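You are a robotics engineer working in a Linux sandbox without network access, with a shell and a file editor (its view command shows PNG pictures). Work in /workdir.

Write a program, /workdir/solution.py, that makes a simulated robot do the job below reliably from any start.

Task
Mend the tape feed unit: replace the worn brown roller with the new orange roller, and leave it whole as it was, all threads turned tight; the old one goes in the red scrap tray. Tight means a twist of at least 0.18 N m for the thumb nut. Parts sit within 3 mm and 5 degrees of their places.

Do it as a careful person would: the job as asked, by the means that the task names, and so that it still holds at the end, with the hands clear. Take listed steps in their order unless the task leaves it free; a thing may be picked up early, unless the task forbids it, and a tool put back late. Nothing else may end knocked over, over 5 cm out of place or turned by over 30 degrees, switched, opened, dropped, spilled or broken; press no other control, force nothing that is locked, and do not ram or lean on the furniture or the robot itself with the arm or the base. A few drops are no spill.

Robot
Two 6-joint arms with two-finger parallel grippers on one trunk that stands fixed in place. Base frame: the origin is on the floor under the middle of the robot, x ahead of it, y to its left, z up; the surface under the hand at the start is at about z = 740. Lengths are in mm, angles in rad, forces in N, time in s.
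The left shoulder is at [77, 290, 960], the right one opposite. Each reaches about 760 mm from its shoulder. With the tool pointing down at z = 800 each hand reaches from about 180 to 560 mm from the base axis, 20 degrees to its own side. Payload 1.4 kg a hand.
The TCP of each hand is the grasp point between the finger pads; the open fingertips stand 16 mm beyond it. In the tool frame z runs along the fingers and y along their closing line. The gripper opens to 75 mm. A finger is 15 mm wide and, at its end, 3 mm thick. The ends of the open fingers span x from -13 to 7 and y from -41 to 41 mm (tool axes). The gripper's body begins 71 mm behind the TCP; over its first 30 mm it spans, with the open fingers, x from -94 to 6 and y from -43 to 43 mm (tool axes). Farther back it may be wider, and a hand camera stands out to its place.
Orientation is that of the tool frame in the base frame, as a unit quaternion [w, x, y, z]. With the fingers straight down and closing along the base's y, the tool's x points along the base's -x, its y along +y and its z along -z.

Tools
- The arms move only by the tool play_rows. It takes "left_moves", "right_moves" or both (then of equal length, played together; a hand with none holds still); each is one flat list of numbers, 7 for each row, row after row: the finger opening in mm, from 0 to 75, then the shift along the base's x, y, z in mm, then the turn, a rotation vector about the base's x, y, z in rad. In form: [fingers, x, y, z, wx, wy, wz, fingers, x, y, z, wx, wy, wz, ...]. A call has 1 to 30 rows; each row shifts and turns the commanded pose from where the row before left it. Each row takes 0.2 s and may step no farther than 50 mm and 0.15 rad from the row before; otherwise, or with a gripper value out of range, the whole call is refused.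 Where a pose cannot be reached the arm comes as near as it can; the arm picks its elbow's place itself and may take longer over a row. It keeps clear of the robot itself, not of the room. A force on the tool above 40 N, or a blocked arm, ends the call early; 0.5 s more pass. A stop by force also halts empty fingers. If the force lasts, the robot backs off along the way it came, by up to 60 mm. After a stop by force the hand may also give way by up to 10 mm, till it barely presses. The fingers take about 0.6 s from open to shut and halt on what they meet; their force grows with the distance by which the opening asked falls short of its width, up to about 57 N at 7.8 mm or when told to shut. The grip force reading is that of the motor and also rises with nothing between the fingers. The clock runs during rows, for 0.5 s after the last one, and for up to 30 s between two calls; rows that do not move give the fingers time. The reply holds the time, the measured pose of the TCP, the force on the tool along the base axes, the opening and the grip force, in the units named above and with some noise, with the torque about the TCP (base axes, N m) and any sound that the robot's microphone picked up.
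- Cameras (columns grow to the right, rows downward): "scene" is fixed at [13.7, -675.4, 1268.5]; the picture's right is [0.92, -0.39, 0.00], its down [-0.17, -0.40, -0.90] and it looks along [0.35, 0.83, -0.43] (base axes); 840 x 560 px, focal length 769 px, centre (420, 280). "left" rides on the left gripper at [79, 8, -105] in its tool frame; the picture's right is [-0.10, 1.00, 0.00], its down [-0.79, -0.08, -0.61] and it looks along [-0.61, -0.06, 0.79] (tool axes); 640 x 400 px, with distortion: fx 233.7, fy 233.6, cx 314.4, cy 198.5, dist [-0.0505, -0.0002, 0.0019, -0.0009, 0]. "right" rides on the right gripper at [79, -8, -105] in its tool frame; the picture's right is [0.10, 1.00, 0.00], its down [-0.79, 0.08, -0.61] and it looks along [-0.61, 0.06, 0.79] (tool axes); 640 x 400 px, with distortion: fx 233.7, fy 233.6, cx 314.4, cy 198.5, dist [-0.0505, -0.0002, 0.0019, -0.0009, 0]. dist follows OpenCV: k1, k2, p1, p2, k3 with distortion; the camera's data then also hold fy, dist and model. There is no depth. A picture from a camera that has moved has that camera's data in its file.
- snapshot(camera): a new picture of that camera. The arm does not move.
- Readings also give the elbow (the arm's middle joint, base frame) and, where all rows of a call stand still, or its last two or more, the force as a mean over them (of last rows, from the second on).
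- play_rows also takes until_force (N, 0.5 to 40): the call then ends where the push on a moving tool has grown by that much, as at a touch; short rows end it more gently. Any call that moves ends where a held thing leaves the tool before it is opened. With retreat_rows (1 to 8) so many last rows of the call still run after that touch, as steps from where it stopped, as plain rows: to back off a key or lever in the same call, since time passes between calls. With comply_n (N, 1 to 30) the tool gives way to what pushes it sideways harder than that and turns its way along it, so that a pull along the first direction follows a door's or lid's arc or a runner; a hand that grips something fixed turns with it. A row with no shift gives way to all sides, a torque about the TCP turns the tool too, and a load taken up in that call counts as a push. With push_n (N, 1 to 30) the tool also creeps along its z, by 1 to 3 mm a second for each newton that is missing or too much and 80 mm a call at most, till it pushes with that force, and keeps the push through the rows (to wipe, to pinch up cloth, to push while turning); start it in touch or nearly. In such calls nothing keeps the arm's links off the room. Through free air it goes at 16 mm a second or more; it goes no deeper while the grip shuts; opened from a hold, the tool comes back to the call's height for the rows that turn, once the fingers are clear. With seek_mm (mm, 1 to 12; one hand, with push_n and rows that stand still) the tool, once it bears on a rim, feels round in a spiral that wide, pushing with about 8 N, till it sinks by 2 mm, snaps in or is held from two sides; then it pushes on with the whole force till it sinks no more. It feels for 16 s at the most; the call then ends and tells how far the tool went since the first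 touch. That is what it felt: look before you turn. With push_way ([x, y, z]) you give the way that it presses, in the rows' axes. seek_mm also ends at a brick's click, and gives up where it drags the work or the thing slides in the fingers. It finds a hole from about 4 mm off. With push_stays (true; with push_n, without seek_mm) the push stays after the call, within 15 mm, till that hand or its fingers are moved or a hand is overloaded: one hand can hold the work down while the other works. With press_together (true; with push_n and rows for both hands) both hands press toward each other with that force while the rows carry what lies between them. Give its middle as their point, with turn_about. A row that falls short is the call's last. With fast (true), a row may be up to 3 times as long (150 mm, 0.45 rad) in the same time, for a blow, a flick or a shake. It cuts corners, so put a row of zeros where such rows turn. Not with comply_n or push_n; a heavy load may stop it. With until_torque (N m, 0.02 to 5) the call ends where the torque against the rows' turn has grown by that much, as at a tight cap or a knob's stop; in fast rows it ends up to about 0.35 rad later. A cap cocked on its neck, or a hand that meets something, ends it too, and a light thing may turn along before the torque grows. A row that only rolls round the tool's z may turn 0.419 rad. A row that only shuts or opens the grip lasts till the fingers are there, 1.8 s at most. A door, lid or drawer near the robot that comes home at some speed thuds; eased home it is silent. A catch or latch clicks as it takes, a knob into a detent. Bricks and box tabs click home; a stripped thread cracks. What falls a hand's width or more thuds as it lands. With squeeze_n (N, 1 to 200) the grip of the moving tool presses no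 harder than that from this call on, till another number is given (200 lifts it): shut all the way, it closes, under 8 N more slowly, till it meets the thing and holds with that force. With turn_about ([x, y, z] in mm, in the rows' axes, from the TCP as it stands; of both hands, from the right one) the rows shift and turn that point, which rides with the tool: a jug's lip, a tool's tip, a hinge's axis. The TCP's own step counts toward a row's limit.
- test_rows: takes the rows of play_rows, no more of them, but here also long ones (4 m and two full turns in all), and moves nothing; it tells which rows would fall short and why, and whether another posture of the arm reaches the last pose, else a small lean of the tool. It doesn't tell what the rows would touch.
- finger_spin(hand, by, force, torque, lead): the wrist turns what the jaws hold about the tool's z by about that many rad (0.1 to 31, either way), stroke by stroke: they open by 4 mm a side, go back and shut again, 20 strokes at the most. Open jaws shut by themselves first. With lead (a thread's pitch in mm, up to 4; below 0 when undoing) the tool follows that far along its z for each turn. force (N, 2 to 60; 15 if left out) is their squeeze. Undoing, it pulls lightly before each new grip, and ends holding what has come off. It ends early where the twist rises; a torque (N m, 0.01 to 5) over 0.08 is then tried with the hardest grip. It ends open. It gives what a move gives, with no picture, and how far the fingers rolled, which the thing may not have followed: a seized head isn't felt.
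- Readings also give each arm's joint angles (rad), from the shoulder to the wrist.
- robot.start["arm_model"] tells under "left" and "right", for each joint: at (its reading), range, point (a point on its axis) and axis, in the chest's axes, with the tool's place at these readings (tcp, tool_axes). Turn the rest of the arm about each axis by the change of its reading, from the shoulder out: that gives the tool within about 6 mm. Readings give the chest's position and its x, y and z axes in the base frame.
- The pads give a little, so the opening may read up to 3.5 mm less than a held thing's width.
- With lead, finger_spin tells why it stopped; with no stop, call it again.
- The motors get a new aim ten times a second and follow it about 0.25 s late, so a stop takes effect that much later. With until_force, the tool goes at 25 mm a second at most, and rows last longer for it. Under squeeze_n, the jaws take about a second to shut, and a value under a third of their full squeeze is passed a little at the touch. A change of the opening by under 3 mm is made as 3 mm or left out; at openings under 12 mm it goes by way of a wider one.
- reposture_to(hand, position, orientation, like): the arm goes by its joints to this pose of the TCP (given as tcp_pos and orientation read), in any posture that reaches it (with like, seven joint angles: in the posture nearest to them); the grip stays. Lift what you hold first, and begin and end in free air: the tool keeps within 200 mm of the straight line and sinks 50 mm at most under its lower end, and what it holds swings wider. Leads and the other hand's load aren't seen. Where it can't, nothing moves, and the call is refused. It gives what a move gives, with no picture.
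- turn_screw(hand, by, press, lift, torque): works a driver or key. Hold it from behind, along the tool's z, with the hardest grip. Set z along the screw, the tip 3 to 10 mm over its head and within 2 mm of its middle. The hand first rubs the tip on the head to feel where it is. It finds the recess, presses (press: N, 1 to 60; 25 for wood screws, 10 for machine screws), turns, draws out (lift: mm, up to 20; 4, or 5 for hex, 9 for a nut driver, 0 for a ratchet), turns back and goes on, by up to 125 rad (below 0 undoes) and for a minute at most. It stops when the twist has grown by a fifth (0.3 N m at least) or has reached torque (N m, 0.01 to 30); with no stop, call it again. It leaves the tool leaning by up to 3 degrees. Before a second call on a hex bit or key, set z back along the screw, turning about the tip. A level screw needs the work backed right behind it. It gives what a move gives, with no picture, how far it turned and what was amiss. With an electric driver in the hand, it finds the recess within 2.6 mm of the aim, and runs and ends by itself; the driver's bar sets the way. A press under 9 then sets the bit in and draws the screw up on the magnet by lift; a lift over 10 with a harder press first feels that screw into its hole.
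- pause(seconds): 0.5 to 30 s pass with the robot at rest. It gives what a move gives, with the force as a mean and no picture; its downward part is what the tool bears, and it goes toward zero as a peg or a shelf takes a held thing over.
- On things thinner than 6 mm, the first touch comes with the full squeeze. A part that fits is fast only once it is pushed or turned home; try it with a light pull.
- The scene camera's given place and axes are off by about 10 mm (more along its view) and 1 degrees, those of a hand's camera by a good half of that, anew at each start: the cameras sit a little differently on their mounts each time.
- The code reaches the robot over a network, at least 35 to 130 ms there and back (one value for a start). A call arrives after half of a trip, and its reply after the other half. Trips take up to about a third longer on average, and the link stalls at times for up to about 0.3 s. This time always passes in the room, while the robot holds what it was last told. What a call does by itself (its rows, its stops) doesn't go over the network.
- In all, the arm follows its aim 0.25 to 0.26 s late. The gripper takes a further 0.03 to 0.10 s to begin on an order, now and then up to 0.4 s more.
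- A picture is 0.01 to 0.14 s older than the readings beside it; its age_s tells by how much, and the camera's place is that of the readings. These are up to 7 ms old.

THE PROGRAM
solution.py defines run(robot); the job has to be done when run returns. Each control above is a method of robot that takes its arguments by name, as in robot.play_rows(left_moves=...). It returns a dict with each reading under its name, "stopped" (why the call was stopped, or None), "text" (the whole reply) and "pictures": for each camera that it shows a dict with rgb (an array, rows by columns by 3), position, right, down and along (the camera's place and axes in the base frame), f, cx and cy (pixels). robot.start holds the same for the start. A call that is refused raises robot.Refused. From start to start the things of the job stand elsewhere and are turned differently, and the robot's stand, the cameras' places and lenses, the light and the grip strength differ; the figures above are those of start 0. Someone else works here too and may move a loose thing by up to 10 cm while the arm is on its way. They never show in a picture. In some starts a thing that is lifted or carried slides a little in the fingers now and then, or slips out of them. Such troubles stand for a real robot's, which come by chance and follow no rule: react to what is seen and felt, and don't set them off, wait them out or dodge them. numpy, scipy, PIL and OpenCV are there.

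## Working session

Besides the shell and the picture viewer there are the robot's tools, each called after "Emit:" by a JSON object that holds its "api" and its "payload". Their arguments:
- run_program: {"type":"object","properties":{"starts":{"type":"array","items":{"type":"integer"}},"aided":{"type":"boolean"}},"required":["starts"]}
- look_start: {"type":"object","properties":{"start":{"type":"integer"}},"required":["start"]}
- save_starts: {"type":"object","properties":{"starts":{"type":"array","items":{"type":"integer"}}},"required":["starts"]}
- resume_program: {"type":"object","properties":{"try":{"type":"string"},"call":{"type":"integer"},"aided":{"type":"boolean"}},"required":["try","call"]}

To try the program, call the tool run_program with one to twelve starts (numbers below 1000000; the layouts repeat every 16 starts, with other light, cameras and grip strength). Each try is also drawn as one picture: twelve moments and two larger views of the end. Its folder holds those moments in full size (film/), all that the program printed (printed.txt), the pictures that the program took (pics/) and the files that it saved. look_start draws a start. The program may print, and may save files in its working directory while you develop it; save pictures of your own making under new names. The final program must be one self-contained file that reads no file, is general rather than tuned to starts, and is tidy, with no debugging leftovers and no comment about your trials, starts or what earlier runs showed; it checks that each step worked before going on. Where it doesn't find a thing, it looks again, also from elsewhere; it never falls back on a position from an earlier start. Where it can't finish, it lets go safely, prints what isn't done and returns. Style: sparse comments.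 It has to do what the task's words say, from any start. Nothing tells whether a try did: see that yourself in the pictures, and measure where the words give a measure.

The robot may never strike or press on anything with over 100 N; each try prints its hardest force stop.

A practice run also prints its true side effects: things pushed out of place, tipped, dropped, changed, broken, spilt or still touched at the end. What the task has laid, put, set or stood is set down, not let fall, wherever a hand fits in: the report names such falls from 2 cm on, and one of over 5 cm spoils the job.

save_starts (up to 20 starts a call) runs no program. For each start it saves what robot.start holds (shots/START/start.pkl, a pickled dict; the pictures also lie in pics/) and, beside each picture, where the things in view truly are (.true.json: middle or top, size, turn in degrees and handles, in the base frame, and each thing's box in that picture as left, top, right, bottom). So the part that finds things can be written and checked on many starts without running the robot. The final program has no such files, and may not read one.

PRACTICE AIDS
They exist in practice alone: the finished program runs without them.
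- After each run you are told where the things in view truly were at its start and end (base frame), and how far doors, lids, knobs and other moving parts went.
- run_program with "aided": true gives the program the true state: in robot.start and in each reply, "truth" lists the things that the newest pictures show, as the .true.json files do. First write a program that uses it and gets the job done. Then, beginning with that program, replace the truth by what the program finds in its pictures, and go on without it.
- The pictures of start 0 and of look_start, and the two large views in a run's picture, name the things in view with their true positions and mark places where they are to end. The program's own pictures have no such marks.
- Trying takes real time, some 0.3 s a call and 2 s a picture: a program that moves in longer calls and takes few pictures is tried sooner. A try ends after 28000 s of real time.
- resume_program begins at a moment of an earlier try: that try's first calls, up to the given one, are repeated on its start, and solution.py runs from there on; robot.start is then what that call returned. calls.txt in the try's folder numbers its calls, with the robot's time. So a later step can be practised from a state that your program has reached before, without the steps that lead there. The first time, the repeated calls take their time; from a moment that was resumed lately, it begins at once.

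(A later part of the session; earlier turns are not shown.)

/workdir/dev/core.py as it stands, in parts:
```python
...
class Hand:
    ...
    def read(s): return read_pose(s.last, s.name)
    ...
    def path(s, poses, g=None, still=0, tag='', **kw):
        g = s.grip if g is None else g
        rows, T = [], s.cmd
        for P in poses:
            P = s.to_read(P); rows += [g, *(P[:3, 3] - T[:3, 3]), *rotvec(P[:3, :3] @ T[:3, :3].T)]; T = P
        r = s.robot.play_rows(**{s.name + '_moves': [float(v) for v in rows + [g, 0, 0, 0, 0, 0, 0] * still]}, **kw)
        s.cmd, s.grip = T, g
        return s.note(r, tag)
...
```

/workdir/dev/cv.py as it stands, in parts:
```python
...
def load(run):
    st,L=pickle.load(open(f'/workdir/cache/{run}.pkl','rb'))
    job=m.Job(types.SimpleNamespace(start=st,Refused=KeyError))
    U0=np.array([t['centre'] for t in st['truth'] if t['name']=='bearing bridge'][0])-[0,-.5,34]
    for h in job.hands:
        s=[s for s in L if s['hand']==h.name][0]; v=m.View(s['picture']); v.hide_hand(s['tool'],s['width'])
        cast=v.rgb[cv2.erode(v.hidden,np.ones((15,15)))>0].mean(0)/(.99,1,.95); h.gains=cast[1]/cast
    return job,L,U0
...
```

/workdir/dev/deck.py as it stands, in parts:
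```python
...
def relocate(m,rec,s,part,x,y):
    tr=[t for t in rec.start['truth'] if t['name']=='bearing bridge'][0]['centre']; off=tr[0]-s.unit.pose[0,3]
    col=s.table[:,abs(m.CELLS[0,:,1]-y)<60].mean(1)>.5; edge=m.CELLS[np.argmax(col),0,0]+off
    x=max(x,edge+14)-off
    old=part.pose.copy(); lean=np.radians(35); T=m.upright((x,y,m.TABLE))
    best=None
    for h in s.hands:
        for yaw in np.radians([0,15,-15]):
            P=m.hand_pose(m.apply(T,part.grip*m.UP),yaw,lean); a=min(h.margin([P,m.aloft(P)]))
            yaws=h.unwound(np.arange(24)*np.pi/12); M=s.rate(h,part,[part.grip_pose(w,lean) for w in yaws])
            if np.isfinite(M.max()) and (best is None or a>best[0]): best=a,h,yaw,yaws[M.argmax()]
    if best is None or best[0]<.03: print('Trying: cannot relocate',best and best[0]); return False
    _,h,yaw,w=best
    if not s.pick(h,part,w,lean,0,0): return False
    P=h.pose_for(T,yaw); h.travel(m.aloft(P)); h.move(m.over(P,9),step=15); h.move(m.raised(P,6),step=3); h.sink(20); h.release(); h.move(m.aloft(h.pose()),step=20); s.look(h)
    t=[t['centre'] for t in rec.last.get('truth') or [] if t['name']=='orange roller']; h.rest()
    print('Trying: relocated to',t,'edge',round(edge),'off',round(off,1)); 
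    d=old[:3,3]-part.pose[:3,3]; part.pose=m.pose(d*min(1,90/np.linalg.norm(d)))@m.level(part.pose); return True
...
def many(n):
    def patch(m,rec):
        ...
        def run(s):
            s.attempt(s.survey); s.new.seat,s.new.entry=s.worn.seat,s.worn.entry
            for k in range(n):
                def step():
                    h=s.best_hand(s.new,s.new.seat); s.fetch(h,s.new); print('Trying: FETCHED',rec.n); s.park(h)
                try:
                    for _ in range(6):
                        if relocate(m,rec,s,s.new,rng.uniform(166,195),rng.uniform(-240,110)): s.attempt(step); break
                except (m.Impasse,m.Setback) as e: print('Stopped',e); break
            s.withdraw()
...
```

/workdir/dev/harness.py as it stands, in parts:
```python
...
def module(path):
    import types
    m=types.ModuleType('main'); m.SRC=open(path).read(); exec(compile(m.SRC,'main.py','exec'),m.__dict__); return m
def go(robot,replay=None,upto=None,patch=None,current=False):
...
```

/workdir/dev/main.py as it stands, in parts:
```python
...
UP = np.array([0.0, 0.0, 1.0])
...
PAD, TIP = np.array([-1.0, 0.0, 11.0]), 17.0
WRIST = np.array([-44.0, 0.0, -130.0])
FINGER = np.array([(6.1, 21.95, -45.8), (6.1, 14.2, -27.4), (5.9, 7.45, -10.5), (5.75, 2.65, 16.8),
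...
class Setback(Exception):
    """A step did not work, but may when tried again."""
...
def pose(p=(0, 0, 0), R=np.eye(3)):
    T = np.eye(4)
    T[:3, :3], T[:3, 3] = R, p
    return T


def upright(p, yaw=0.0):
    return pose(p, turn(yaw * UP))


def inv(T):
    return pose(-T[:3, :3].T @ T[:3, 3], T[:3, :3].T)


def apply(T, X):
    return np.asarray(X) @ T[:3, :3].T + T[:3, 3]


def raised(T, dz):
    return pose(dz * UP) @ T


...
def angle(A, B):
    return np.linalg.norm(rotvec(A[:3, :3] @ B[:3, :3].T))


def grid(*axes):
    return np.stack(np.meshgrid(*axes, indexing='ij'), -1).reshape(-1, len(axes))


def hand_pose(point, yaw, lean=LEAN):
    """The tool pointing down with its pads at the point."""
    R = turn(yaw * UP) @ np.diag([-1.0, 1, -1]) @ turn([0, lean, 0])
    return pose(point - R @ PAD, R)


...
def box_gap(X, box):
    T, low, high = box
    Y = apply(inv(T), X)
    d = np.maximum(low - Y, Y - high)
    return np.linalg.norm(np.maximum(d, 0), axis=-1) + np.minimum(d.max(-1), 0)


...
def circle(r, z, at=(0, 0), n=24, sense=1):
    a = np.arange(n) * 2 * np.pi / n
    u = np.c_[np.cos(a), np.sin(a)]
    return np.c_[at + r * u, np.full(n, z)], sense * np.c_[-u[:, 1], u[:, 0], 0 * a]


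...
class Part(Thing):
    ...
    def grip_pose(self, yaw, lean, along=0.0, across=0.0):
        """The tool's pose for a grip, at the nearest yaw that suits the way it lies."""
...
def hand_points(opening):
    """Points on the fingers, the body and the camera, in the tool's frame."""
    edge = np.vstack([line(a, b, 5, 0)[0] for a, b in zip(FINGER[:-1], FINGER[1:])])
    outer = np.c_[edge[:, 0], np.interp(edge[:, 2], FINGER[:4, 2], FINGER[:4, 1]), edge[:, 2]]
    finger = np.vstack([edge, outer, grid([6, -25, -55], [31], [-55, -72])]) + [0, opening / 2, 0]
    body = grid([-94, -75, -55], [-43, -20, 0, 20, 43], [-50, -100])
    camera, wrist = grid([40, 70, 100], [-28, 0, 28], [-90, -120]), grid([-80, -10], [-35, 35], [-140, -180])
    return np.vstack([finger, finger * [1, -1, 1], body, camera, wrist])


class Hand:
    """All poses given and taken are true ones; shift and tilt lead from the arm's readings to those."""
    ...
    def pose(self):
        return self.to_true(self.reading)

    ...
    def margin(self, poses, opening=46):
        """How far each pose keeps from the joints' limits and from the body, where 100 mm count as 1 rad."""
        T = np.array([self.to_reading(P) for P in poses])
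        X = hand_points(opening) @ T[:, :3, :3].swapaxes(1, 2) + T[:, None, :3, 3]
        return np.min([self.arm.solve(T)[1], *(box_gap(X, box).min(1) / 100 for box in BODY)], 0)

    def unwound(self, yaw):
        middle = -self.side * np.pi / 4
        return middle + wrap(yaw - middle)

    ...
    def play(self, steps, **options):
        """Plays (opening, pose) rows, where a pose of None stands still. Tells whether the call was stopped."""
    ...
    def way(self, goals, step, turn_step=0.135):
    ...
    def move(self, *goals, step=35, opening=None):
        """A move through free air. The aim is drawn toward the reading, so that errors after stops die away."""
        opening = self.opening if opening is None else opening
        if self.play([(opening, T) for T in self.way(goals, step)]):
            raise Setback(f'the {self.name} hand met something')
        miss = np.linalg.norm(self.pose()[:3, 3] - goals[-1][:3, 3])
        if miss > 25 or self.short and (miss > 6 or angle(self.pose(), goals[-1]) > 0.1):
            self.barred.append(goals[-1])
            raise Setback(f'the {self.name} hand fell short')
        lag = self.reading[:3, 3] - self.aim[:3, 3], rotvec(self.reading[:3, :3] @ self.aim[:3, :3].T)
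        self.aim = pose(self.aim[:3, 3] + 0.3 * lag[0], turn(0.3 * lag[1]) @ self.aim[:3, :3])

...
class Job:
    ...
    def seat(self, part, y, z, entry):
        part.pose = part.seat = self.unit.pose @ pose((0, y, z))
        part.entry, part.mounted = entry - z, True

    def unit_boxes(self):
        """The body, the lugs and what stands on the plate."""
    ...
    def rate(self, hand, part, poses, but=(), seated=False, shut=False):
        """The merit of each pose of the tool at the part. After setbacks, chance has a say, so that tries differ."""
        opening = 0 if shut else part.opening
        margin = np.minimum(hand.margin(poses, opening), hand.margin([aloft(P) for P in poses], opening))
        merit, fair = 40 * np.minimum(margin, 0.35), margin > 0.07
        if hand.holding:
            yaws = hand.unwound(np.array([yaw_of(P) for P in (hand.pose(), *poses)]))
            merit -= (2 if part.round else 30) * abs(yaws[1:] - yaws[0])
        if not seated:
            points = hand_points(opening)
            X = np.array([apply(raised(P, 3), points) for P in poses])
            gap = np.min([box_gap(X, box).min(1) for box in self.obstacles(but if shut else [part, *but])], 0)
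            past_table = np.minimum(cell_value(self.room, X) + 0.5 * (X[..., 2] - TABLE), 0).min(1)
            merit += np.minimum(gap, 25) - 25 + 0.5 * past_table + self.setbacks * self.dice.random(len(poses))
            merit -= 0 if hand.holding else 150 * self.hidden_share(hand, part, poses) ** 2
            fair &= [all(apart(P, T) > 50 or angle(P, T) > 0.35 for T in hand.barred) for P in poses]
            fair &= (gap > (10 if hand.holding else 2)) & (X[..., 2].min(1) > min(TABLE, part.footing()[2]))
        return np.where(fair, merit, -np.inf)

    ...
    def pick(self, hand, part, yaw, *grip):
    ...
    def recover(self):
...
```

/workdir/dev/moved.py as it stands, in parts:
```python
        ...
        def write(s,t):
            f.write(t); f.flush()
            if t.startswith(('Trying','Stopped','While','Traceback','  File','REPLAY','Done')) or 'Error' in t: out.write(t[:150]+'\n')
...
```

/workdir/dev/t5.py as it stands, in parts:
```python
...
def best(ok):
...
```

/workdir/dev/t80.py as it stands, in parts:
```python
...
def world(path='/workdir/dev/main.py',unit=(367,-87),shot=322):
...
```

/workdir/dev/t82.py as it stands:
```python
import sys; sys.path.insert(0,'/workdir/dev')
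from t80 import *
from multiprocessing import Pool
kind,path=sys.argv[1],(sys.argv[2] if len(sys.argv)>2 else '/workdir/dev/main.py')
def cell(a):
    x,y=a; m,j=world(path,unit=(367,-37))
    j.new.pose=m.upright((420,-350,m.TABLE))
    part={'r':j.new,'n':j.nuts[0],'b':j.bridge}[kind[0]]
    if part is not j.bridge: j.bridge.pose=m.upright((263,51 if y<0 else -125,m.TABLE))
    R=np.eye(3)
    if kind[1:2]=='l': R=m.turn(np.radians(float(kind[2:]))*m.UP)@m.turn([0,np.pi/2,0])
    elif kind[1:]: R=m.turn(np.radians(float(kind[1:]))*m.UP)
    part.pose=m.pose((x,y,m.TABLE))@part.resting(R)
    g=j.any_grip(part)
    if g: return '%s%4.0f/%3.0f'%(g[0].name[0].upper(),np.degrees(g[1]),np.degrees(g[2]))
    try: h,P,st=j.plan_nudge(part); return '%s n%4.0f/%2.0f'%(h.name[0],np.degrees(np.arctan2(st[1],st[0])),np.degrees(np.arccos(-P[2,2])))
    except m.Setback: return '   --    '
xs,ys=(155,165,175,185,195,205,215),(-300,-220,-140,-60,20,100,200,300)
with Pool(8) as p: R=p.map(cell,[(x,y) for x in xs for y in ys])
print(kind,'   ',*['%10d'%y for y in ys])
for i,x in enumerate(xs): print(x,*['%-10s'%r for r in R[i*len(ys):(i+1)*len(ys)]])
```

Emit:
{"api": "run_program", "payload": {"starts": [355,335,338,325], "aided": true}}

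```text
start 355: the program ran to its end; ended at 271 s after 198 calls; force stops 6, the hardest at 40 N; side effects: none; picture: runs/068_start355/film.png
truly, at the start (base frame, mm): blue pinch roller middle [367.0, -103.0, 794.0], turned -90.0 degrees; orange roller middle [237.0, -138.0, 751.0], turned 128.0 degrees; bearing bridge middle [367.0, -87.0, 814.0], turned -90.0 degrees; thumb nut middle [367.0, -25.0, 826.0], turned -90.0 degrees; thumb nut middle [367.0, -149.0, 826.0], turned -90.0 degrees; worn brown roller middle [367.0, -70.0, 791.0], turned -90.0 degrees; red scrap tray inside top [417.0, 213.0, 744.0], turned -87.0 degrees; red scrap tray middle [417.0, 213.0, 757.0], turned -87.0 degrees; leaflet middle [648.0, -213.0, 873.0], turned -97.0 degrees
truly, at the end (base frame, mm): blue pinch roller middle [367.0, -103.0, 794.0], turned -90.0 degrees; orange roller middle [292.0, 63.0, 751.0], turned -168.0 degrees; bearing bridge middle [367.0, -87.0, 814.0], turned -90.0 degrees; thumb nut middle [367.0, -25.0, 826.0], turned -83.0 degrees; thumb nut middle [367.0, -149.0, 826.0], turned -90.0 degrees; worn brown roller middle [367.0, -70.0, 791.0], turned -90.0 degrees; red scrap tray inside top [417.0, 213.0, 744.0], turned -87.0 degrees; red scrap tray middle [417.0, 213.0, 757.0], turned -87.0 degrees; leaflet middle [648.0, -213.0, 873.0], turned -97.0 degrees
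Trying: relocated to
Trying: FETCHED
Trying: relocated to
Trying again: the right hand met something.
Trying again: the right hand met something.
Trying again: the right hand met something.
Trying again: the right hand met something.
Trying again: the right hand met something.
Trying again: the right hand met something.
Trying: FETCHED
Trying: cannot relocate
Trying: cannot relocate
Trying: cannot relocate
Stopped

start 335: the program ran to its end; ended at 235 s after 165 calls; force stops 0; side effects: none; picture: runs/068_start335/film.png
truly, at the start (base frame, mm): blue pinch roller middle [367.0, 47.0, 794.0], turned -90.0 degrees; orange roller middle [215.0, 18.0, 751.0], turned -36.0 degrees; bearing bridge middle [367.0, 63.0, 814.0], turned -90.0 degrees; thumb nut middle [367.0, 125.0, 826.0], turned -90.0 degrees; thumb nut middle [367.0, 1.0, 826.0], turned -90.0 degrees; worn brown roller middle [367.0, 80.0, 791.0], turned -90.0 degrees; red scrap tray inside top [417.0, 363.0, 744.0], turned -87.0 degrees; red scrap tray middle [417.0, 363.0, 757.0], turned -87.0 degrees; leaflet middle [656.0, 37.0, 873.0], turned -79.0 degrees
truly, at the end (base frame, mm): blue pinch roller middle [367.0, 47.0, 794.0], turned -90.0 degrees; orange roller middle [286.0, -183.0, 751.0], turned -144.0 degrees; bearing bridge middle [367.0, 63.0, 814.0], turned -90.0 degrees; thumb nut middle [367.0, 125.0, 826.0], turned -90.0 degrees; thumb nut middle [367.0, 1.0, 826.0], turned -90.0 degrees; worn brown roller middle [367.0, 80.0, 791.0], turned -90.0 degrees; red scrap tray inside top [417.0, 363.0, 744.0], turned -87.0 degrees; red scrap tray middle [417.0, 363.0, 757.0], turned -87.0 degrees
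Trying: relocated to
Trying again: the orange roller slipped out of the fingers.
Trying: FETCHED
Trying: relocated to
Trying: FETCHED
Stopped

start 338: the program ran to its end; ended at 149 s after 117 calls; force stops 2, the hardest at 50 N; side effects: none; picture: runs/068_start338/film.png
truly, at the start (base frame, mm): blue pinch roller middle [367.0, 47.0, 794.0], turned -90.0 degrees; orange roller middle [226.0, 15.0, 751.0], turned 153.0 degrees; bearing bridge middle [367.0, 63.0, 814.0], turned -90.0 degrees; thumb nut middle [367.0, 125.0, 826.0], turned -90.0 degrees; thumb nut middle [367.0, 1.0, 826.0], turned -90.0 degrees; worn brown roller middle [367.0, 80.0, 791.0], turned -90.0 degrees; red scrap tray inside top [417.0, 363.0, 744.0], turned -87.0 degrees; red scrap tray middle [417.0, 363.0, 757.0], turned -87.0 degrees; leaflet middle [660.0, -12.0, 873.0], turned -86.0 degrees
truly, at the end (base frame, mm): blue pinch roller middle [367.0, 47.0, 794.0], turned -90.0 degrees; orange roller middle [305.0, -86.0, 751.0], turned 154.0 degrees; bearing bridge middle [367.0, 63.0, 814.0], turned -90.0 degrees; thumb nut middle [367.0, 125.0, 826.0], turned -90.0 degrees; thumb nut middle [367.0, 1.0, 826.0], turned -90.0 degrees; worn brown roller middle [367.0, 80.0, 791.0], turned -90.0 degrees; red scrap tray inside top [417.0, 363.0, 744.0], turned -87.0 degrees; red scrap tray middle [417.0, 363.0, 757.0], turned -87.0 degrees
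Trying: cannot relocate
Trying: cannot relocate
Trying: relocated to
Trying again: the fingers missed the orange roller.
Trying again: the left hand met something.
Trying: FETCHED
Stopped

start 325: the program ran to its end; ended at 132 s after 91 calls; force stops 1, the hardest at 40 N; side effects: none; picture: runs/068_start325/film.png
truly, at the start (base frame, mm): blue pinch roller middle [367.0, -103.0, 794.0], turned -90.0 degrees; orange roller middle [273.0, -149.0, 751.0], turned 33.0 degrees; bearing bridge middle [367.0, -87.0, 814.0], turned -90.0 degrees; thumb nut middle [367.0, -25.0, 826.0], turned -90.0 degrees; thumb nut middle [367.0, -149.0, 826.0], turned -90.0 degrees; worn brown roller middle [367.0, -70.0, 791.0], turned -90.0 degrees; red scrap tray inside top [417.0, 213.0, 744.0], turned -87.0 degrees; red scrap tray middle [417.0, 213.0, 757.0], turned -87.0 degrees; leaflet middle [684.0, -154.0, 873.0], turned -78.0 degrees
truly, at the end (base frame, mm): blue pinch roller middle [367.0, -103.0, 794.0], turned -90.0 degrees; orange roller middle [281.0, 65.0, 751.0], turned -45.0 degrees; bearing bridge middle [367.0, -87.0, 814.0], turned -90.0 degrees; thumb nut middle [367.0, -25.0, 826.0], turned -90.0 degrees; thumb nut middle [367.0, -149.0, 826.0], turned -90.0 degrees; worn brown roller middle [367.0, -70.0, 791.0], turned -90.0 degrees; red scrap tray inside top [417.0, 213.0, 744.0], turned -87.0 degrees; red scrap tray middle [417.0, 213.0, 757.0], turned -87.0 degrees
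Trying: relocated to
Trying: FETCHED
Trying: cannot relocate
Stopped
```

```bash
cd /workdir && cp dev/main_064.py solution.py
```

```text
(no output)
```

```bash
cd /workdir && for r in 355 335 338 325; do echo == $r; grep "^Trying: reloc\|^Stopped\|^Trying: cannot" runs/068_start$r/details.txt | cut -c1-120; grep -B3 "^Trying again\|^Stopped" runs/068_start$r/details.txt | grep -v "^--\|^Trying: " | cut -c1-215 | head -24; done
```

```text
== 355
Trying: relocated to [[192.0, 20.0, 751.0]] edge 153 off -1.7
Trying: relocated to [[198.0, -81.0, 751.0]] edge 158 off -1.7
Trying: cannot relocate -0.07539182879827555
Trying: cannot relocate -0.0006127320106057432
Trying: cannot relocate -1.0
Stopped the left hand fell short
     spot orange roller True roll 1.00(1.00)/1.00 [-170.1    7.8  -36.8] err [-1.1  2.3  3.2] tilt 0/0
#97 139.1 r move<close_in pad [199.7 -78.  774. ] yaw 1 F [-5.2 -4.  18.1] tq -0.23 g 45.5  
#98 141.1 r move<close_in pad [200.6 -76.  777.1] yaw 0 F [-2.3 -3.2 14.8] tq -0.23 g 45.8 stopped in row 6 (right hand): the force on the tool passed its limit at 40 N (the readings are from after the 
Trying again: the right hand met something.
     spot orange roller True roll 1.00(1.00)/1.00 [-170.5    7.5  -37.7] err [-1.5  2.   2.3] tilt 0/0
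#104 146.9 r move<close_in pad [195.6 -79.5 775.7] yaw -0 F [-8.  -5.7 24.6] tq 0.01 g 46.1  
#105 148.7 r move<close_in pad [201.  -75.7 777. ] yaw 0 F [-2.3 -0.2 15.2] tq -0.04 g 45.8 stopped in row 6 (right hand): the force on the tool passed its limit at 40 N (the readings are from after the 
Trying again: the right hand met something.
     spot orange roller True roll 1.00(1.00)/1.00 [-170.3    7.2  -37.2] err [-1.3  1.7  2.8] tilt 0/0
#111 154.8 r move<close_in pad [198.3 -78.8 772.1] yaw 0 F [-6.7 -5.1 18.9] tq -0.07 g 45.5  
#112 156.7 r move<close_in pad [200.1 -77.9 777.2] yaw 0 F [-1.3 -2.2 14.7] tq -0.18 g 45.5 stopped in row 6 (right hand): the force on the tool passed its limit at 40 N (the readings are from after the 
Trying again: the right hand met something.
     spot orange roller True roll 1.00(1.00)/1.00 [-169.6    6.8  -37.4] err [-0.6  1.3  2.6] tilt 0/0
#118 162.6 r move<close_in pad [197.9 -77.7 773. ] yaw 0 F [-3.2 -2.8 22.4] tq -0.43 g 45.2  
#119 164.3 r move<close_in pad [200.6 -76.3 777. ] yaw 0 F [-2.5 -1.7 15.7] tq -0.17 g 45.8 stopped in row 6 (right hand): the force on the tool passed its limit at 40 N (the readings are from after the 
Trying again: the right hand met something.
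     spot orange roller True roll 1.00(1.00)/1.00 [-170.3    7.   -37.1] err [-1.3  1.5  2.9] tilt 0/0
#125 170.2 r move<close_in pad [197.6 -79.1 772.8] yaw -0 F [-2.3 -3.2 20.1] tq -0.19 g 45.5  
#126 172.0 r move<close_in pad [200.7 -77.8 777.4] yaw 1 F [-2.2 -2.9 15.2] tq -0.15 g 45.8 stopped in row 6 (right hand): the force on the tool passed its limit at 40 N (the readings are from after the 
Trying again: the right hand met something.
     spot orange roller True roll 1.00(1.00)/1.00 [-170.2    7.3  -37.3] err [-1.2  1.8  2.7] tilt 0/0
#132 177.8 r move<close_in pad [198.1 -77.9 772.2] yaw 0 F [-6.3 -5.5 21.4] tq -0.1 g 45.5  
#133 179.7 r move<close_in pad [200.6 -75.7 776.5] yaw 0 F [-2.5 -1.4 13.3] tq -0.14 g 45.8 stopped in row 6 (right hand): the force on the tool passed its limit at 40 N (the readings are from after the 
Trying again: the right hand met something.
== 335
Trying: relocated to [[189.0, -149.0, 751.0]] edge 159 off -8.9
Trying: relocated to [[187.0, -235.0, 751.0]] edge 166 off -8.9
Stopped the orange roller slipped out of the fingers
#37 51.6 r move<travel pad [ 287.6 -106.2  863.8] yaw -44 F [ 3.8  1.7 -1.5] tq 0.03 g 31.1  
#38 look park<shift<fetch roll 1.00(0.98)/0.71 sighted False shift [10.2 -6.  -3.6] [ 0.5  0.1 -1.8] grasp [-10.6  -0.2   0.6] [ 13.4 -36.6 -91.1] load [ -88.1 -167.7   70.4] -44.4 err [ 2.2 -1.5  2.4] tilt 3/0
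#39 53.6 r move<set_down pad [ 285.4 -102.7  783.4] yaw -45 F [ 0.1 -0.6  2.2] tq 0.06 g 15.9 stopped in row 6 (right hand): the held thing left the tool; the commanded pose is now the measured one 
Trying again: the orange roller slipped out of the fingers.
#160 224.8 r move<close_in pad [ 298.8 -196.6  750. ] yaw 105 F [ 2.   1.9 -2.8] tq 0.02 g 46.2  
#161 226.3 r shut<pick pad [ 299.6 -196.   749.7] yaw 105 F [-0.1 -0.2  0.5] tq -0.01 g 31.4  
#162 228.0 r move<pick pad [ 299.7 -195.1  854.8] yaw 106 F [ 0.  -0.1 -2.5] tq -0.02 g 16.3 stopped in row 6 (right hand): the held thing left the tool; the commanded pose is now the measured one 
Stopped the orange roller slipped out of the fingers
== 338
Trying: cannot relocate 0.016894433792631388
Trying: cannot relocate 0.016894433792631388
Trying: relocated to [[195.0, 19.0, 751.0]] edge 158 off 10.5
Stopped the right hand met something
#34 48.8 l move<close_in pad [180.7  21.6 768.4] yaw 0 F [ 4.7  2.2 36.9] tq 0.36 g 45.6  
#35 51.4 l shut<pick pad [178.7  15.  764.4] yaw 1 F [ 1.7 -2.6 21. ] tq -0.04 g 10.6  
#36 52.4 l release<shut pad [177.1   8.8 765.1] yaw 3 F [ 0.2 -4.3 19.4] tq -0.15 g 45.2  
Trying again: the fingers missed the orange roller.
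     spot orange roller True roll 1.00(0.99)/1.00 [-178.   -37.7  -37.3] err [-2.  -2.2  2.7] tilt 0/0
#45 60.5 l move<close_in pad [185.9  28.9 774.9] yaw 15 F [ 5.1  8.3 34.9] tq 1.14 g 44.8  
#46 61.4 l move<close_in pad [188.6  27.5 780.6] yaw 15 F [ 0.3  4.2 16.6] tq 0.47 g 45.4 stopped in row 2 (left hand): the force on the tool passed its limit at 50 N (the readings are from after the  
Trying again: the left hand met something.
#101 128.6 r move<pick pad [294.2 -81.1 861.2] yaw -30 F [-0.6 -0.5 -1.3] tq 0.01 g 31.0  
#102 130.2 r move<travel pad [223.4  -6.4 863.9] yaw -0 F [-4.8 -3.5  0.3] tq -0.06 g 31.0  
#103 133.1 r move pad [189.3 -12.9 786.7] yaw 1 F [2.9 0.4 7.2] tq -0.22 g 31.0 stopped in row 8 (right hand): the force on the tool passed its limit at 43 N (the readings are from after the 
Stopped the right hand met something
== 325
Trying: relocated to [[185.0, 28.0, 751.0]] edge 145 off 0.1
Trying: cannot relocate -1.0
Stopped the left hand met something
#77 109.9 l move<pick pad [292.8  60.8 864.4] yaw 90 F [ 5.7 -0.2 -2.4] tq -0.09 g 30.8  
#78 112.7 l move<travel pad [ 193.  -131.4  866.3] yaw 16 F [-5.7  7.7  0.5] tq 0.01 g 30.8  
#79 114.9 l move pad [ 187.8 -128.7  790.7] yaw 15 F [-2.   3.6  1.2] tq -0.01 g 30.8 stopped in row 8 (left hand): the force on the tool passed its limit at 40 N (the readings are from after the  
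Stopped the left hand met something
```

```bash
cd /workdir && cat > dev/t83.py <<'E'
import sys; sys.path.insert(0,'/workdir/dev')
import pickle,numpy as np,cv2,harness
m=harness.module('/workdir/dev/main.py')
out=[]
for s,h in ((8,'right'),(10,'left'),(0,'right')):
    st=pickle.load(open(f'shots/{s}/start.pkl','rb')); p=st['pictures']['scene']
    R=np.array([p['right'],p['down'],p['along']]); w,x,y,z=st[h+'_orientation']
    T=m.pose(st[h+'_tcp_pos'],m.Rotation.from_quat([x,y,z,w]).as_matrix())
    def pr(X):
        c=(m.apply(T,X)-p['position'])@R.T; return p['f']*c[...,:2]/c[...,2:]+[p['cx'],p['cy']]
    c=pr(np.array([-20,0,-100.])); d=np.linalg.norm(T[:3,3]-p['position']); k=d/p['f']*1.6; W=int(440/k),int(560/k)
    M=np.array([[k,0,220-k*c[0]],[0,k,280-k*c[1]]]); im=cv2.warpAffine(p['rgb'][...,::-1],M,(440,560),flags=cv2.INTER_CUBIC)
    im=(255*(im/255.)**.55).astype(np.uint8)
    for u in pr(m.hand_points(75))@M[:,:2].T+M[:,2]: cv2.circle(im,tuple(int(v) for v in u),2,(0,0,255),-1)
    out.append(im)
cv2.imwrite('/tmp/hand.png',np.hstack(out))
E
python dev/t83.py
```

```text
(no output)
```

View /tmp/hand.png

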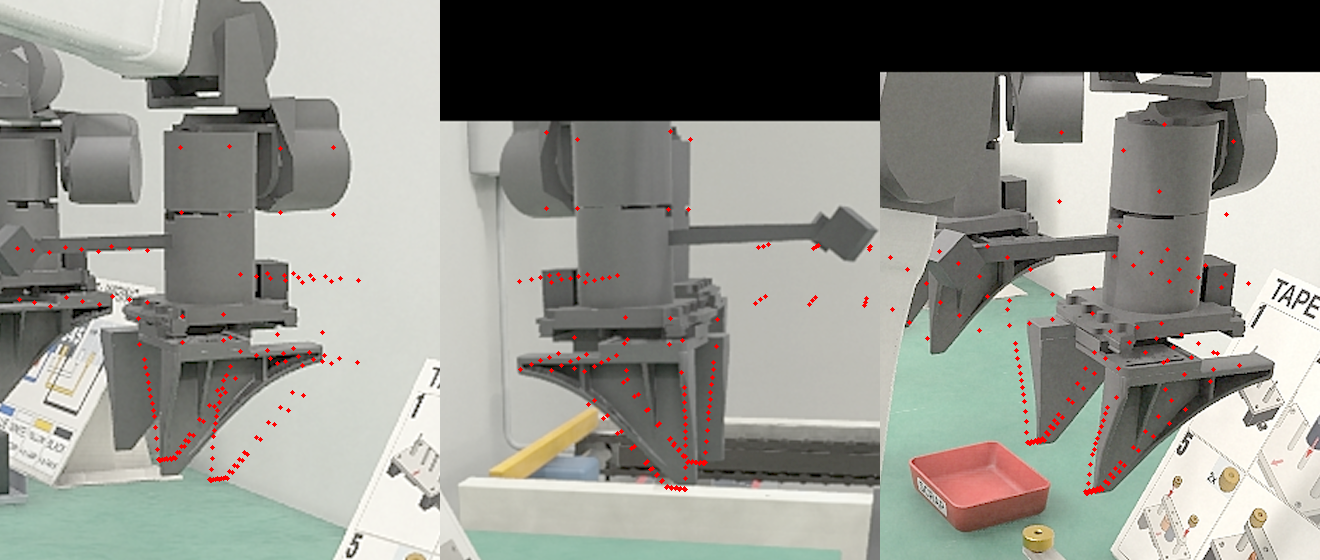

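```bash
cd /workdir && python - <<'E'
import sys; sys.path.insert(0,'/workdir/dev')
from t80 import *
m,j=world()
for h in j.hands:
    a=h.arm; Ti=m.inv(a.tool)
    print(h.name,m.apply(Ti,a.point[3:]),a.axis[3:]@a.tool[:3,:3],a.point[0])
E
python - <<'E'
p='/workdir/dev/main.py'; s=open(p).read()
def rep(a,b,n=1):
    global s
    assert s.count(a)==n,(a,s.count(a)); s=s.replace(a,b)
rep("""    body = grid([-94, -75, -55], [-43, -20, 0, 20, 43], [-50, -100])
    camera, wrist = grid([40, 70, 100], [-28, 0, 28], [-90, -120]), grid([-80, -10], [-35, 35], [-140, -180])
""","""    body = grid([-94, -75, -55], [-43, -20, 0, 20, 43], [-50, -67, -84, -100])
    camera, wrist = grid([65, 85, 105], [-24, 0, 24], [-98, -135]), grid([-78, -10], [-30, 0, 30], [-120, -145, -180])
""")
rep('''    def unwound(self, yaw):''','''    def points(self, T, opening):
        """For each pose, points on the hand and on the wrist's motor, which stands out away from the shoulder."""
        centre, z = T[:, :3, :3] @ MOTOR + T[:, :3, 3], T[:, :3, 2]
        out = np.cross(z, np.cross(UP, centre - self.arm.point[0]))
        out /= np.linalg.norm(out, axis=1, keepdims=True)
        motor = np.vstack([circle(31, length, n=12)[0] for length in range(30, 91, 15)])
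        return np.hstack([hand_points(opening) @ T[:, :3, :3].swapaxes(1, 2) + T[:, None, :3, 3],
                          motor @ np.stack([z, np.cross(out, z), out], 1) + centre[:, None]])

    def unwound(self, yaw):''')
rep("""        X = hand_points(opening) @ T[:, :3, :3].swapaxes(1, 2) + T[:, None, :3, 3]
        return np.min([self.arm""","""        X = self.points(T, opening)
        return np.min([self.arm""")
rep("""            points = hand_points(opening)
            X = np.array([apply(raised(P, 3), points) for P in poses])
""","""            X = hand.points(np.array(poses), opening) + 3 * UP
""")
rep("WRIST = np.array([-44.0, 0.0, -130.0])","WRIST, MOTOR = np.array([-44.0, 0.0, -130.0]), np.array([-44.0, 0.0, -170.0])")
open(p,'w').write(s)
E
cd /workdir && python - <<'E'
import sys; sys.path.insert(0,'/workdir/dev')
from t80 import *
s=open('dev/t83.py').read().replace("pr(m.hand_points(75))","pr(m.apply(m.inv(T),m.Hand(type('R',(),dict(start=st)),h).points(T[None],75)[0]))")
exec(s)
E
```

```text
left [[ -43.91   -0.4  -240.24]
 [ -83.14   -5.2  -166.26]
 [ -43.97    0.03 -130.94]] [[-0.13  0.99 -0.01]
 [-0.99 -0.13 -0.  ]
 [ 0.   -0.   -1.  ]] [ 60.1 300.1 919.3]
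right [[ -43.59    0.39 -240.36]
 [ -71.2    28.58 -166.31]
 [ -43.95   -0.01 -131.05]] [[ 0.72  0.69  0.01]
 [ 0.69 -0.72 -0.  ]
 [-0.   -0.    1.  ]] [  60.1 -299.9  919.3]
```

View /tmp/hand.png

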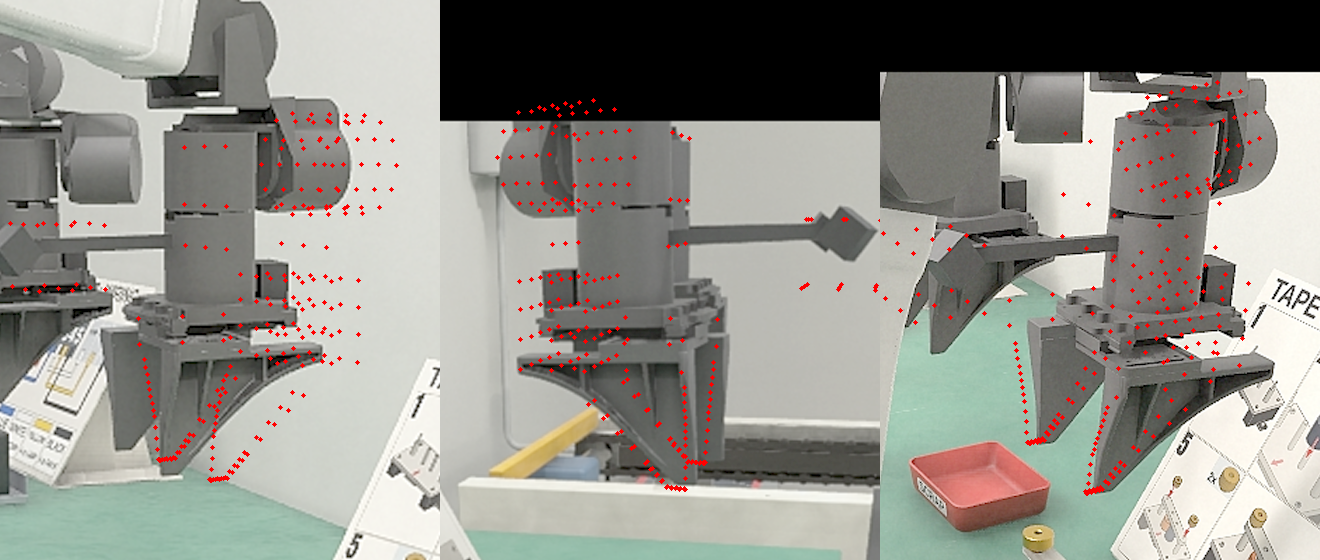

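```bash
cd /workdir && sed -i 's/np.array(\[-44.0, 0.0, -170.0\])/np.array([-44.0, 0.0, -166.0])/' dev/main.py && python - <<'E'
import sys; sys.path.insert(0,'/workdir/dev')
from t80 import *
for unit,h,pad,yaw,note in (((368.7,-87),1,(198,-78,776),0,'touch'),((356.5,63),0,(180.7,21.6,776),0,'touch'),((356.5,63),0,(186,29,782),15,'touch'),
        ((356.5,63),1,(185,-13,760),0,'stop'),((367,-87),0,(185,-129,760),15,'stop'),((368.7,-87),0,(193,20,751),0,'free?'),((368.7,-87),1,(193,20,751),0,'free?')):
    m,j=world(unit=unit)
    j.seat(j.bridge,0,m.BRIDGE_SEAT,m.STUD_TOP)
    for nut,y in zip(j.nuts,(-m.STUD,m.STUD)): j.seat(nut,y,m.NUT_SEAT,m.STUD_TOP)
    X=j.hands[h].points(m.hand_pose(np.array(pad,float),np.radians(yaw),np.radians(35))[None],46)[0]
    g=np.min([m.box_gap(X,b) for b in j.unit_boxes()],0); print(note,h,pad,'gap %.0f'%g.min(),'motor' if g.argmin()>=len(X)-60 else 'hand',X[g.argmin()].round())
E
export OMP_NUM_THREADS=1; python dev/t82.py r; python dev/t82.py b; python dev/t82.py nl40
```

```text
touch 1 (198, -78, 776) gap -3 motor [378. -28. 828.]
touch 0 (180.7, 21.6, 776) gap 6 motor [356. -17. 836.]
touch 0 (186, 29, 782) gap 2 hand [305.  16. 779.]
stop 1 (185, -13, 760) gap -2 motor [364.   7. 832.]
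stop 0 (185, -129, 760) gap 0 motor [ 374. -155.  834.]
free? 0 (193, 20, 751) gap -5 hand [324. -23. 775.]
free? 1 (193, 20, 751) gap -5 hand [324. -23. 775.]
r           -300       -220       -140        -60         20        100        200        300
155 r n  90/37 r n  90/37 R  -0/ 35     --         --         --      L  -0/ 35  l n  90/37
165 r n  90/37 R  15/ 35  R -15/ 35  L  15/ 35  L  15/ 35  L  -0/ 35  L  -0/ 35  l n  90/37
175 R  -0/ 35  R  -0/ 35  R -15/ 35  L  15/ 35  L  30/ 35  L  15/ 35  L  -0/ 35  L  -0/ 35 
185 R  -0/ 35  R  15/ 35  R -30/ 35  R -45/ 35  L  45/ 35  L  15/ 35  L  -0/ 35  L  15/ 35 
195 R  -0/ 35  R -30/ 35  R -30/ 35  L -30/ 15  L  45/ 35  L  45/ 35  L  -0/ 35  L  15/ 35 
205 R  15/ 35  R -30/ 35  R  -0/ 15  L  -0/ 15  L  45/ 35  L  45/ 35  L  -0/ 35  L  -0/ 35 
215 R  45/ 35  R -30/ 35  R -60/ 35  R -60/ 35  L  45/ 15  L  60/ 35  L  45/ 35  L  45/ 35 
b           -300       -220       -140        -60         20        100        200        300
155 r n  90/37 r n  90/37 r n  90/37 r n  90/37    --      l n -90/37 l n -90/37 l n  90/37
165 r n  90/37 r n  90/37 r n  90/37 r n  90/37 r n  90/37 l n  90/20 l n  90/37 l n  90/37
175 r n  90/37 r n  90/37 r n  90/37 r n  90/37 r n  90/37 r n  90/37 l n  90/37 l n  90/37
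185 r n  90/37 r n  90/37 r n  90/37 r n  90/37 r n  90/37 r n  90/37 l n  90/37 l n  90/37
195 r n   0/37 r n   0/37 r n   0/37 r n  90/37 r n  90/37 r n  90/37 l n   0/37 l n   0/37
205 r n   0/37 r n   0/37 l n   0/37 l n   0/37 l n   0/37 l n   0/37 l n   0/37 l n   0/37
215 r n   0/20 r n   0/20 r n   0/20 r n   0/20 l n   0/20 l n   0/20 l n   0/20 l n   0/20
nl40           -300       -220       -140        -60         20        100        200        300
155    --         --         --         --         --         --         --         --     
165 r n  70/37 r n  70/37 r n -80/37 l n -80/20 l n -80/37 l n -80/37 l n  70/37 l n  70/37
175 r n -50/37 r n -50/37 r n -50/20 l n -50/20 l n  70/20 l n -50/20 l n -50/37 l n -50/37
185 R  40/ 35  L  40/ 35  L  40/ 35  L  40/ 35  L  40/ 35  L  40/ 35  L  40/ 35  L  40/ 35 
195 R  40/ 35  L  40/ 35  L  40/ 15  L  40/ 15  L  40/ 35  L  40/ 35  L  40/ 35  L  40/ 35 
205 R  40/ 35  L  40/ 35  L  40/ 15  L  40/ 15  L  40/ 35  L  40/ 35  L  40/ 35  L  40/ 35 
215 R  40/ 35  L  40/ 35  L  40/ 15  L  40/ 15  L  40/ 15  L  40/ 35  L  40/ 35  L  40/ 35 
```

```bash
cd /workdir && grep -B1 "met something" runs/0[3-6][0-9]_*/details.txt | grep -v "^--\|Trying\|068_" | cut -c1-130 | head; python - <<'E'
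p='/workdir/dev/main.py'; s=open(p).read()
def rep(a,b,n=1):
    global s
    assert s.count(a)==n,(a,s.count(a)); s=s.replace(a,b)
rep("""        if self.play([(opening, T) for T in self.way(goals, step)]):
            raise Setback(f'the {self.name} hand met something')
        miss = np.linalg.norm(self.pose()[:3, 3] - goals[-1][:3, 3])
        if miss > 25 or self.short and (miss > 6 or angle(self.pose(), goals[-1]) > 0.1):
            self.barred.append(goals[-1])
            raise Setback(f'the {self.name} hand fell short')
""","""        stopped = self.play([(opening, T) for T in self.way(goals, step)])
        miss = np.linalg.norm(self.pose()[:3, 3] - goals[-1][:3, 3])
        if stopped or miss > 25 or self.short and (miss > 6 or angle(self.pose(), goals[-1]) > 0.1):
            self.barred.append(goals[-1])
            raise Setback(f'the {self.name} hand {"met something" if stopped else "fell short"}')
""")
open(p,'w').write(s)
p='/workdir/dev/deck.py'; s=open(p).read()
a=s.index("    old=part.pose.copy(); lean"); b=s.index("    if not s.pick(")
s=s[:a]+"""    old=part.pose.copy(); T=m.upright((x,y,m.TABLE)); best=None
    for h in s.hands:
      for lean in np.radians([15,25,35]):
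        yaws=h.unwound(np.arange(24)*np.pi/12); M=s.rate(h,part,[part.grip_pose(w,lean) for w in yaws])
        ws=np.radians([0,15,-15,30,-30]); A=s.rate(h,part,[m.hand_pose(m.apply(T,part.grip*m.UP),w,lean) for w in ws])
        if min(M.max(),A.max())>(-1e3 if best is None else best[0]): best=min(M.max(),A.max()),h,ws[A.argmax()],yaws[M.argmax()],lean
    if best is None: return False
    _,h,yaw,w,lean=best
"""+s[b:]
rep("print('Trying: relocated to',t,'edge',round(edge),'off',round(off,1)); ","print(f'Trying: relocated to {t} edge {edge:.0f} off {off:.1f}')")
rep("print('Trying: FETCHED',rec.n)","print(f'Trying: FETCHED {rec.n}')")
rep("print('Stopped',e); break","print(f'Stopped in the patch: {e}'); s.setbacks=0; s.recover()")
rep("for _ in range(6):","for _ in range(12):")
rep("rng.uniform(-240,110)","s.unit.pose[1,3]+rng.uniform(-120,120)")
open(p,'w').write(s)
E
cat > solution.py <<'E'
import sys; sys.path.insert(0,'/workdir/dev')
import harness, deck
def run(robot): harness.go(robot,patch=deck.many(4))
E
```

```text
runs/046_start186/details.txt-#217 343.0 l move<set_down pad [ 283.3 -220.9  784.2] yaw 45 F [-4.2  3.6  0.9] tq 0.01 g 24.8 stopp
```

Emit:
{"api": "run_program", "payload": {"starts": [355,335,338,325], "aided": true}}

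```text
start 355: the program ran to its end; ended at 468 s after 306 calls; force stops 0; side effects: none; picture: runs/069_start355/film.png
truly, at the start (base frame, mm): blue pinch roller middle [367.0, -103.0, 794.0], turned -90.0 degrees; orange roller middle [237.0, -138.0, 751.0], turned 128.0 degrees; bearing bridge middle [367.0, -87.0, 814.0], turned -90.0 degrees; thumb nut middle [367.0, -25.0, 826.0], turned -90.0 degrees; thumb nut middle [367.0, -149.0, 826.0], turned -90.0 degrees; worn brown roller middle [367.0, -70.0, 791.0], turned -90.0 degrees; red scrap tray inside top [417.0, 213.0, 744.0], turned -87.0 degrees; red scrap tray middle [417.0, 213.0, 757.0], turned -87.0 degrees; leaflet middle [648.0, -213.0, 873.0], turned -97.0 degrees
truly, at the end (base frame, mm): 
Trying: relocated to [[192.0, -29.0, 751.0]] edge 152 off -0.9
Trying again: the orange roller slipped out of the fingers.
Trying: FETCHED 106
Trying: relocated to [[191.0, -92.0, 751.0]] edge 162 off -0.9
Trying: FETCHED 176
Stopped in the patch: the orange roller does not show from close by
Trying: relocated to [[175.0, -63.0, 751.0]] edge 159 off -0.9
Trying again: the orange roller does not show from close by.
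Trying again: the fingers missed the orange roller.
Trying: FETCHED 292

start 335: the program ran to its end; ended at 387 s after 269 calls; force stops 0; side effects: none; picture: runs/069_start335/film.png
truly, at the start (base frame, mm): blue pinch roller middle [367.0, 47.0, 794.0], turned -90.0 degrees; orange roller middle [215.0, 18.0, 751.0], turned -36.0 degrees; bearing bridge middle [367.0, 63.0, 814.0], turned -90.0 degrees; thumb nut middle [367.0, 125.0, 826.0], turned -90.0 degrees; thumb nut middle [367.0, 1.0, 826.0], turned -90.0 degrees; worn brown roller middle [367.0, 80.0, 791.0], turned -90.0 degrees; red scrap tray inside top [417.0, 363.0, 744.0], turned -87.0 degrees; red scrap tray middle [417.0, 363.0, 757.0], turned -87.0 degrees; leaflet middle [656.0, 37.0, 873.0], turned -79.0 degrees
truly, at the end (base frame, mm): blue pinch roller middle [367.0, 47.0, 794.0], turned -90.0 degrees; orange roller middle [296.0, -85.0, 751.0], turned 91.0 degrees; bearing bridge middle [367.0, 63.0, 814.0], turned -90.0 degrees; thumb nut middle [367.0, 125.0, 826.0], turned -90.0 degrees; thumb nut middle [367.0, 1.0, 826.0], turned -90.0 degrees; worn brown roller middle [367.0, 80.0, 791.0], turned -90.0 degrees; red scrap tray inside top [417.0, 363.0, 744.0], turned -87.0 degrees; red scrap tray middle [417.0, 363.0, 757.0], turned -87.0 degrees
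Trying: relocated to [[190.0, 6.0, 751.0]] edge 145 off -7.8
Trying again: the orange roller does not show from close by.
Trying: FETCHED 61
Trying: relocated to [[182.0, 150.0, 751.0]] edge 167 off -7.8
Trying again: the orange roller does not show from close by.
Trying: FETCHED 133
Trying: relocated to [[185.0, 65.0, 751.0]] edge 150 off -7.8
Trying again: the orange roller does not show from close by.
Trying: FETCHED 200
Trying: relocated to [[189.0, -52.0, 751.0]] edge 145 off -7.8
Trying: FETCHED 258

start 338: the program ran to its end; ended at 371 s after 286 calls; force stops 2, the hardest at 54 N; side effects: none; picture: runs/069_start338/film.png
truly, at the start (base frame, mm): blue pinch roller middle [367.0, 47.0, 794.0], turned -90.0 degrees; orange roller middle [226.0, 15.0, 751.0], turned 153.0 degrees; bearing bridge middle [367.0, 63.0, 814.0], turned -90.0 degrees; thumb nut middle [367.0, 125.0, 826.0], turned -90.0 degrees; thumb nut middle [367.0, 1.0, 826.0], turned -90.0 degrees; worn brown roller middle [367.0, 80.0, 791.0], turned -90.0 degrees; red scrap tray inside top [417.0, 363.0, 744.0], turned -87.0 degrees; red scrap tray middle [417.0, 363.0, 757.0], turned -87.0 degrees; leaflet middle [660.0, -12.0, 873.0], turned -86.0 degrees
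truly, at the end (base frame, mm): blue pinch roller middle [367.0, 47.0, 794.0], turned -90.0 degrees; orange roller middle [313.0, 213.0, 751.0], turned 59.0 degrees; bearing bridge middle [367.0, 63.0, 814.0], turned -90.0 degrees; thumb nut middle [367.0, 125.0, 826.0], turned -90.0 degrees; thumb nut middle [367.0, 1.0, 826.0], turned -90.0 degrees; worn brown roller middle [367.0, 80.0, 791.0], turned -90.0 degrees; red scrap tray inside top [417.0, 363.0, 744.0], turned -87.0 degrees; red scrap tray middle [417.0, 363.0, 757.0], turned -87.0 degrees
Trying: relocated to [[176.0, 162.0, 751.0]] edge 148 off 10.9
Trying again: the left hand met something.
Trying: FETCHED 63
Trying: relocated to [[191.0, 165.0, 751.0]] edge 148 off 10.9
Trying again: the orange roller does not show from close by.
Trying: FETCHED 150
Trying: relocated to [[206.0, 107.0, 751.0]] edge 153 off 10.9
Trying: FETCHED 213
Trying: relocated to [[194.0, 105.0, 751.0]] edge 158 off 10.9
Trying: FETCHED 273

start 325: the program ran to its end; ended at 353 s after 268 calls; force stops 0; side effects: none; picture: runs/069_start325/film.png
truly, at the start (base frame, mm): blue pinch roller middle [367.0, -103.0, 794.0], turned -90.0 degrees; orange roller middle [273.0, -149.0, 751.0], turned 33.0 degrees; bearing bridge middle [367.0, -87.0, 814.0], turned -90.0 degrees; thumb nut middle [367.0, -25.0, 826.0], turned -90.0 degrees; thumb nut middle [367.0, -149.0, 826.0], turned -90.0 degrees; worn brown roller middle [367.0, -70.0, 791.0], turned -90.0 degrees; red scrap tray inside top [417.0, 213.0, 744.0], turned -87.0 degrees; red scrap tray middle [417.0, 213.0, 757.0], turned -87.0 degrees; leaflet middle [684.0, -154.0, 873.0], turned -78.0 degrees
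truly, at the end (base frame, mm): blue pinch roller middle [367.0, -103.0, 794.0], turned -90.0 degrees; orange roller middle [293.0, 63.0, 751.0], turned 1.0 degrees; bearing bridge middle [367.0, -87.0, 814.0], turned -90.0 degrees; thumb nut middle [367.0, -25.0, 826.0], turned -90.0 degrees; thumb nut middle [367.0, -149.0, 826.0], turned -90.0 degrees; worn brown roller middle [367.0, -70.0, 791.0], turned -90.0 degrees; red scrap tray inside top [417.0, 213.0, 744.0], turned -87.0 degrees; red scrap tray middle [417.0, 213.0, 757.0], turned -87.0 degrees
Trying: relocated to [[185.0, -25.0, 751.0]] edge 163 off 0.6
Trying: FETCHED 60
Trying: relocated to [[187.0, -205.0, 751.0]] edge 171 off 0.6
Trying: FETCHED 124
Trying: relocated to [[193.0, -141.0, 751.0]] edge 163 off 0.6
Trying again: the orange roller does not show from close by.
Trying: FETCHED 188
Trying: relocated to [[182.0, -66.0, 751.0]] edge 163 off 0.6
Trying again: the orange roller does not show from close by.
Trying: FETCHED 257
```

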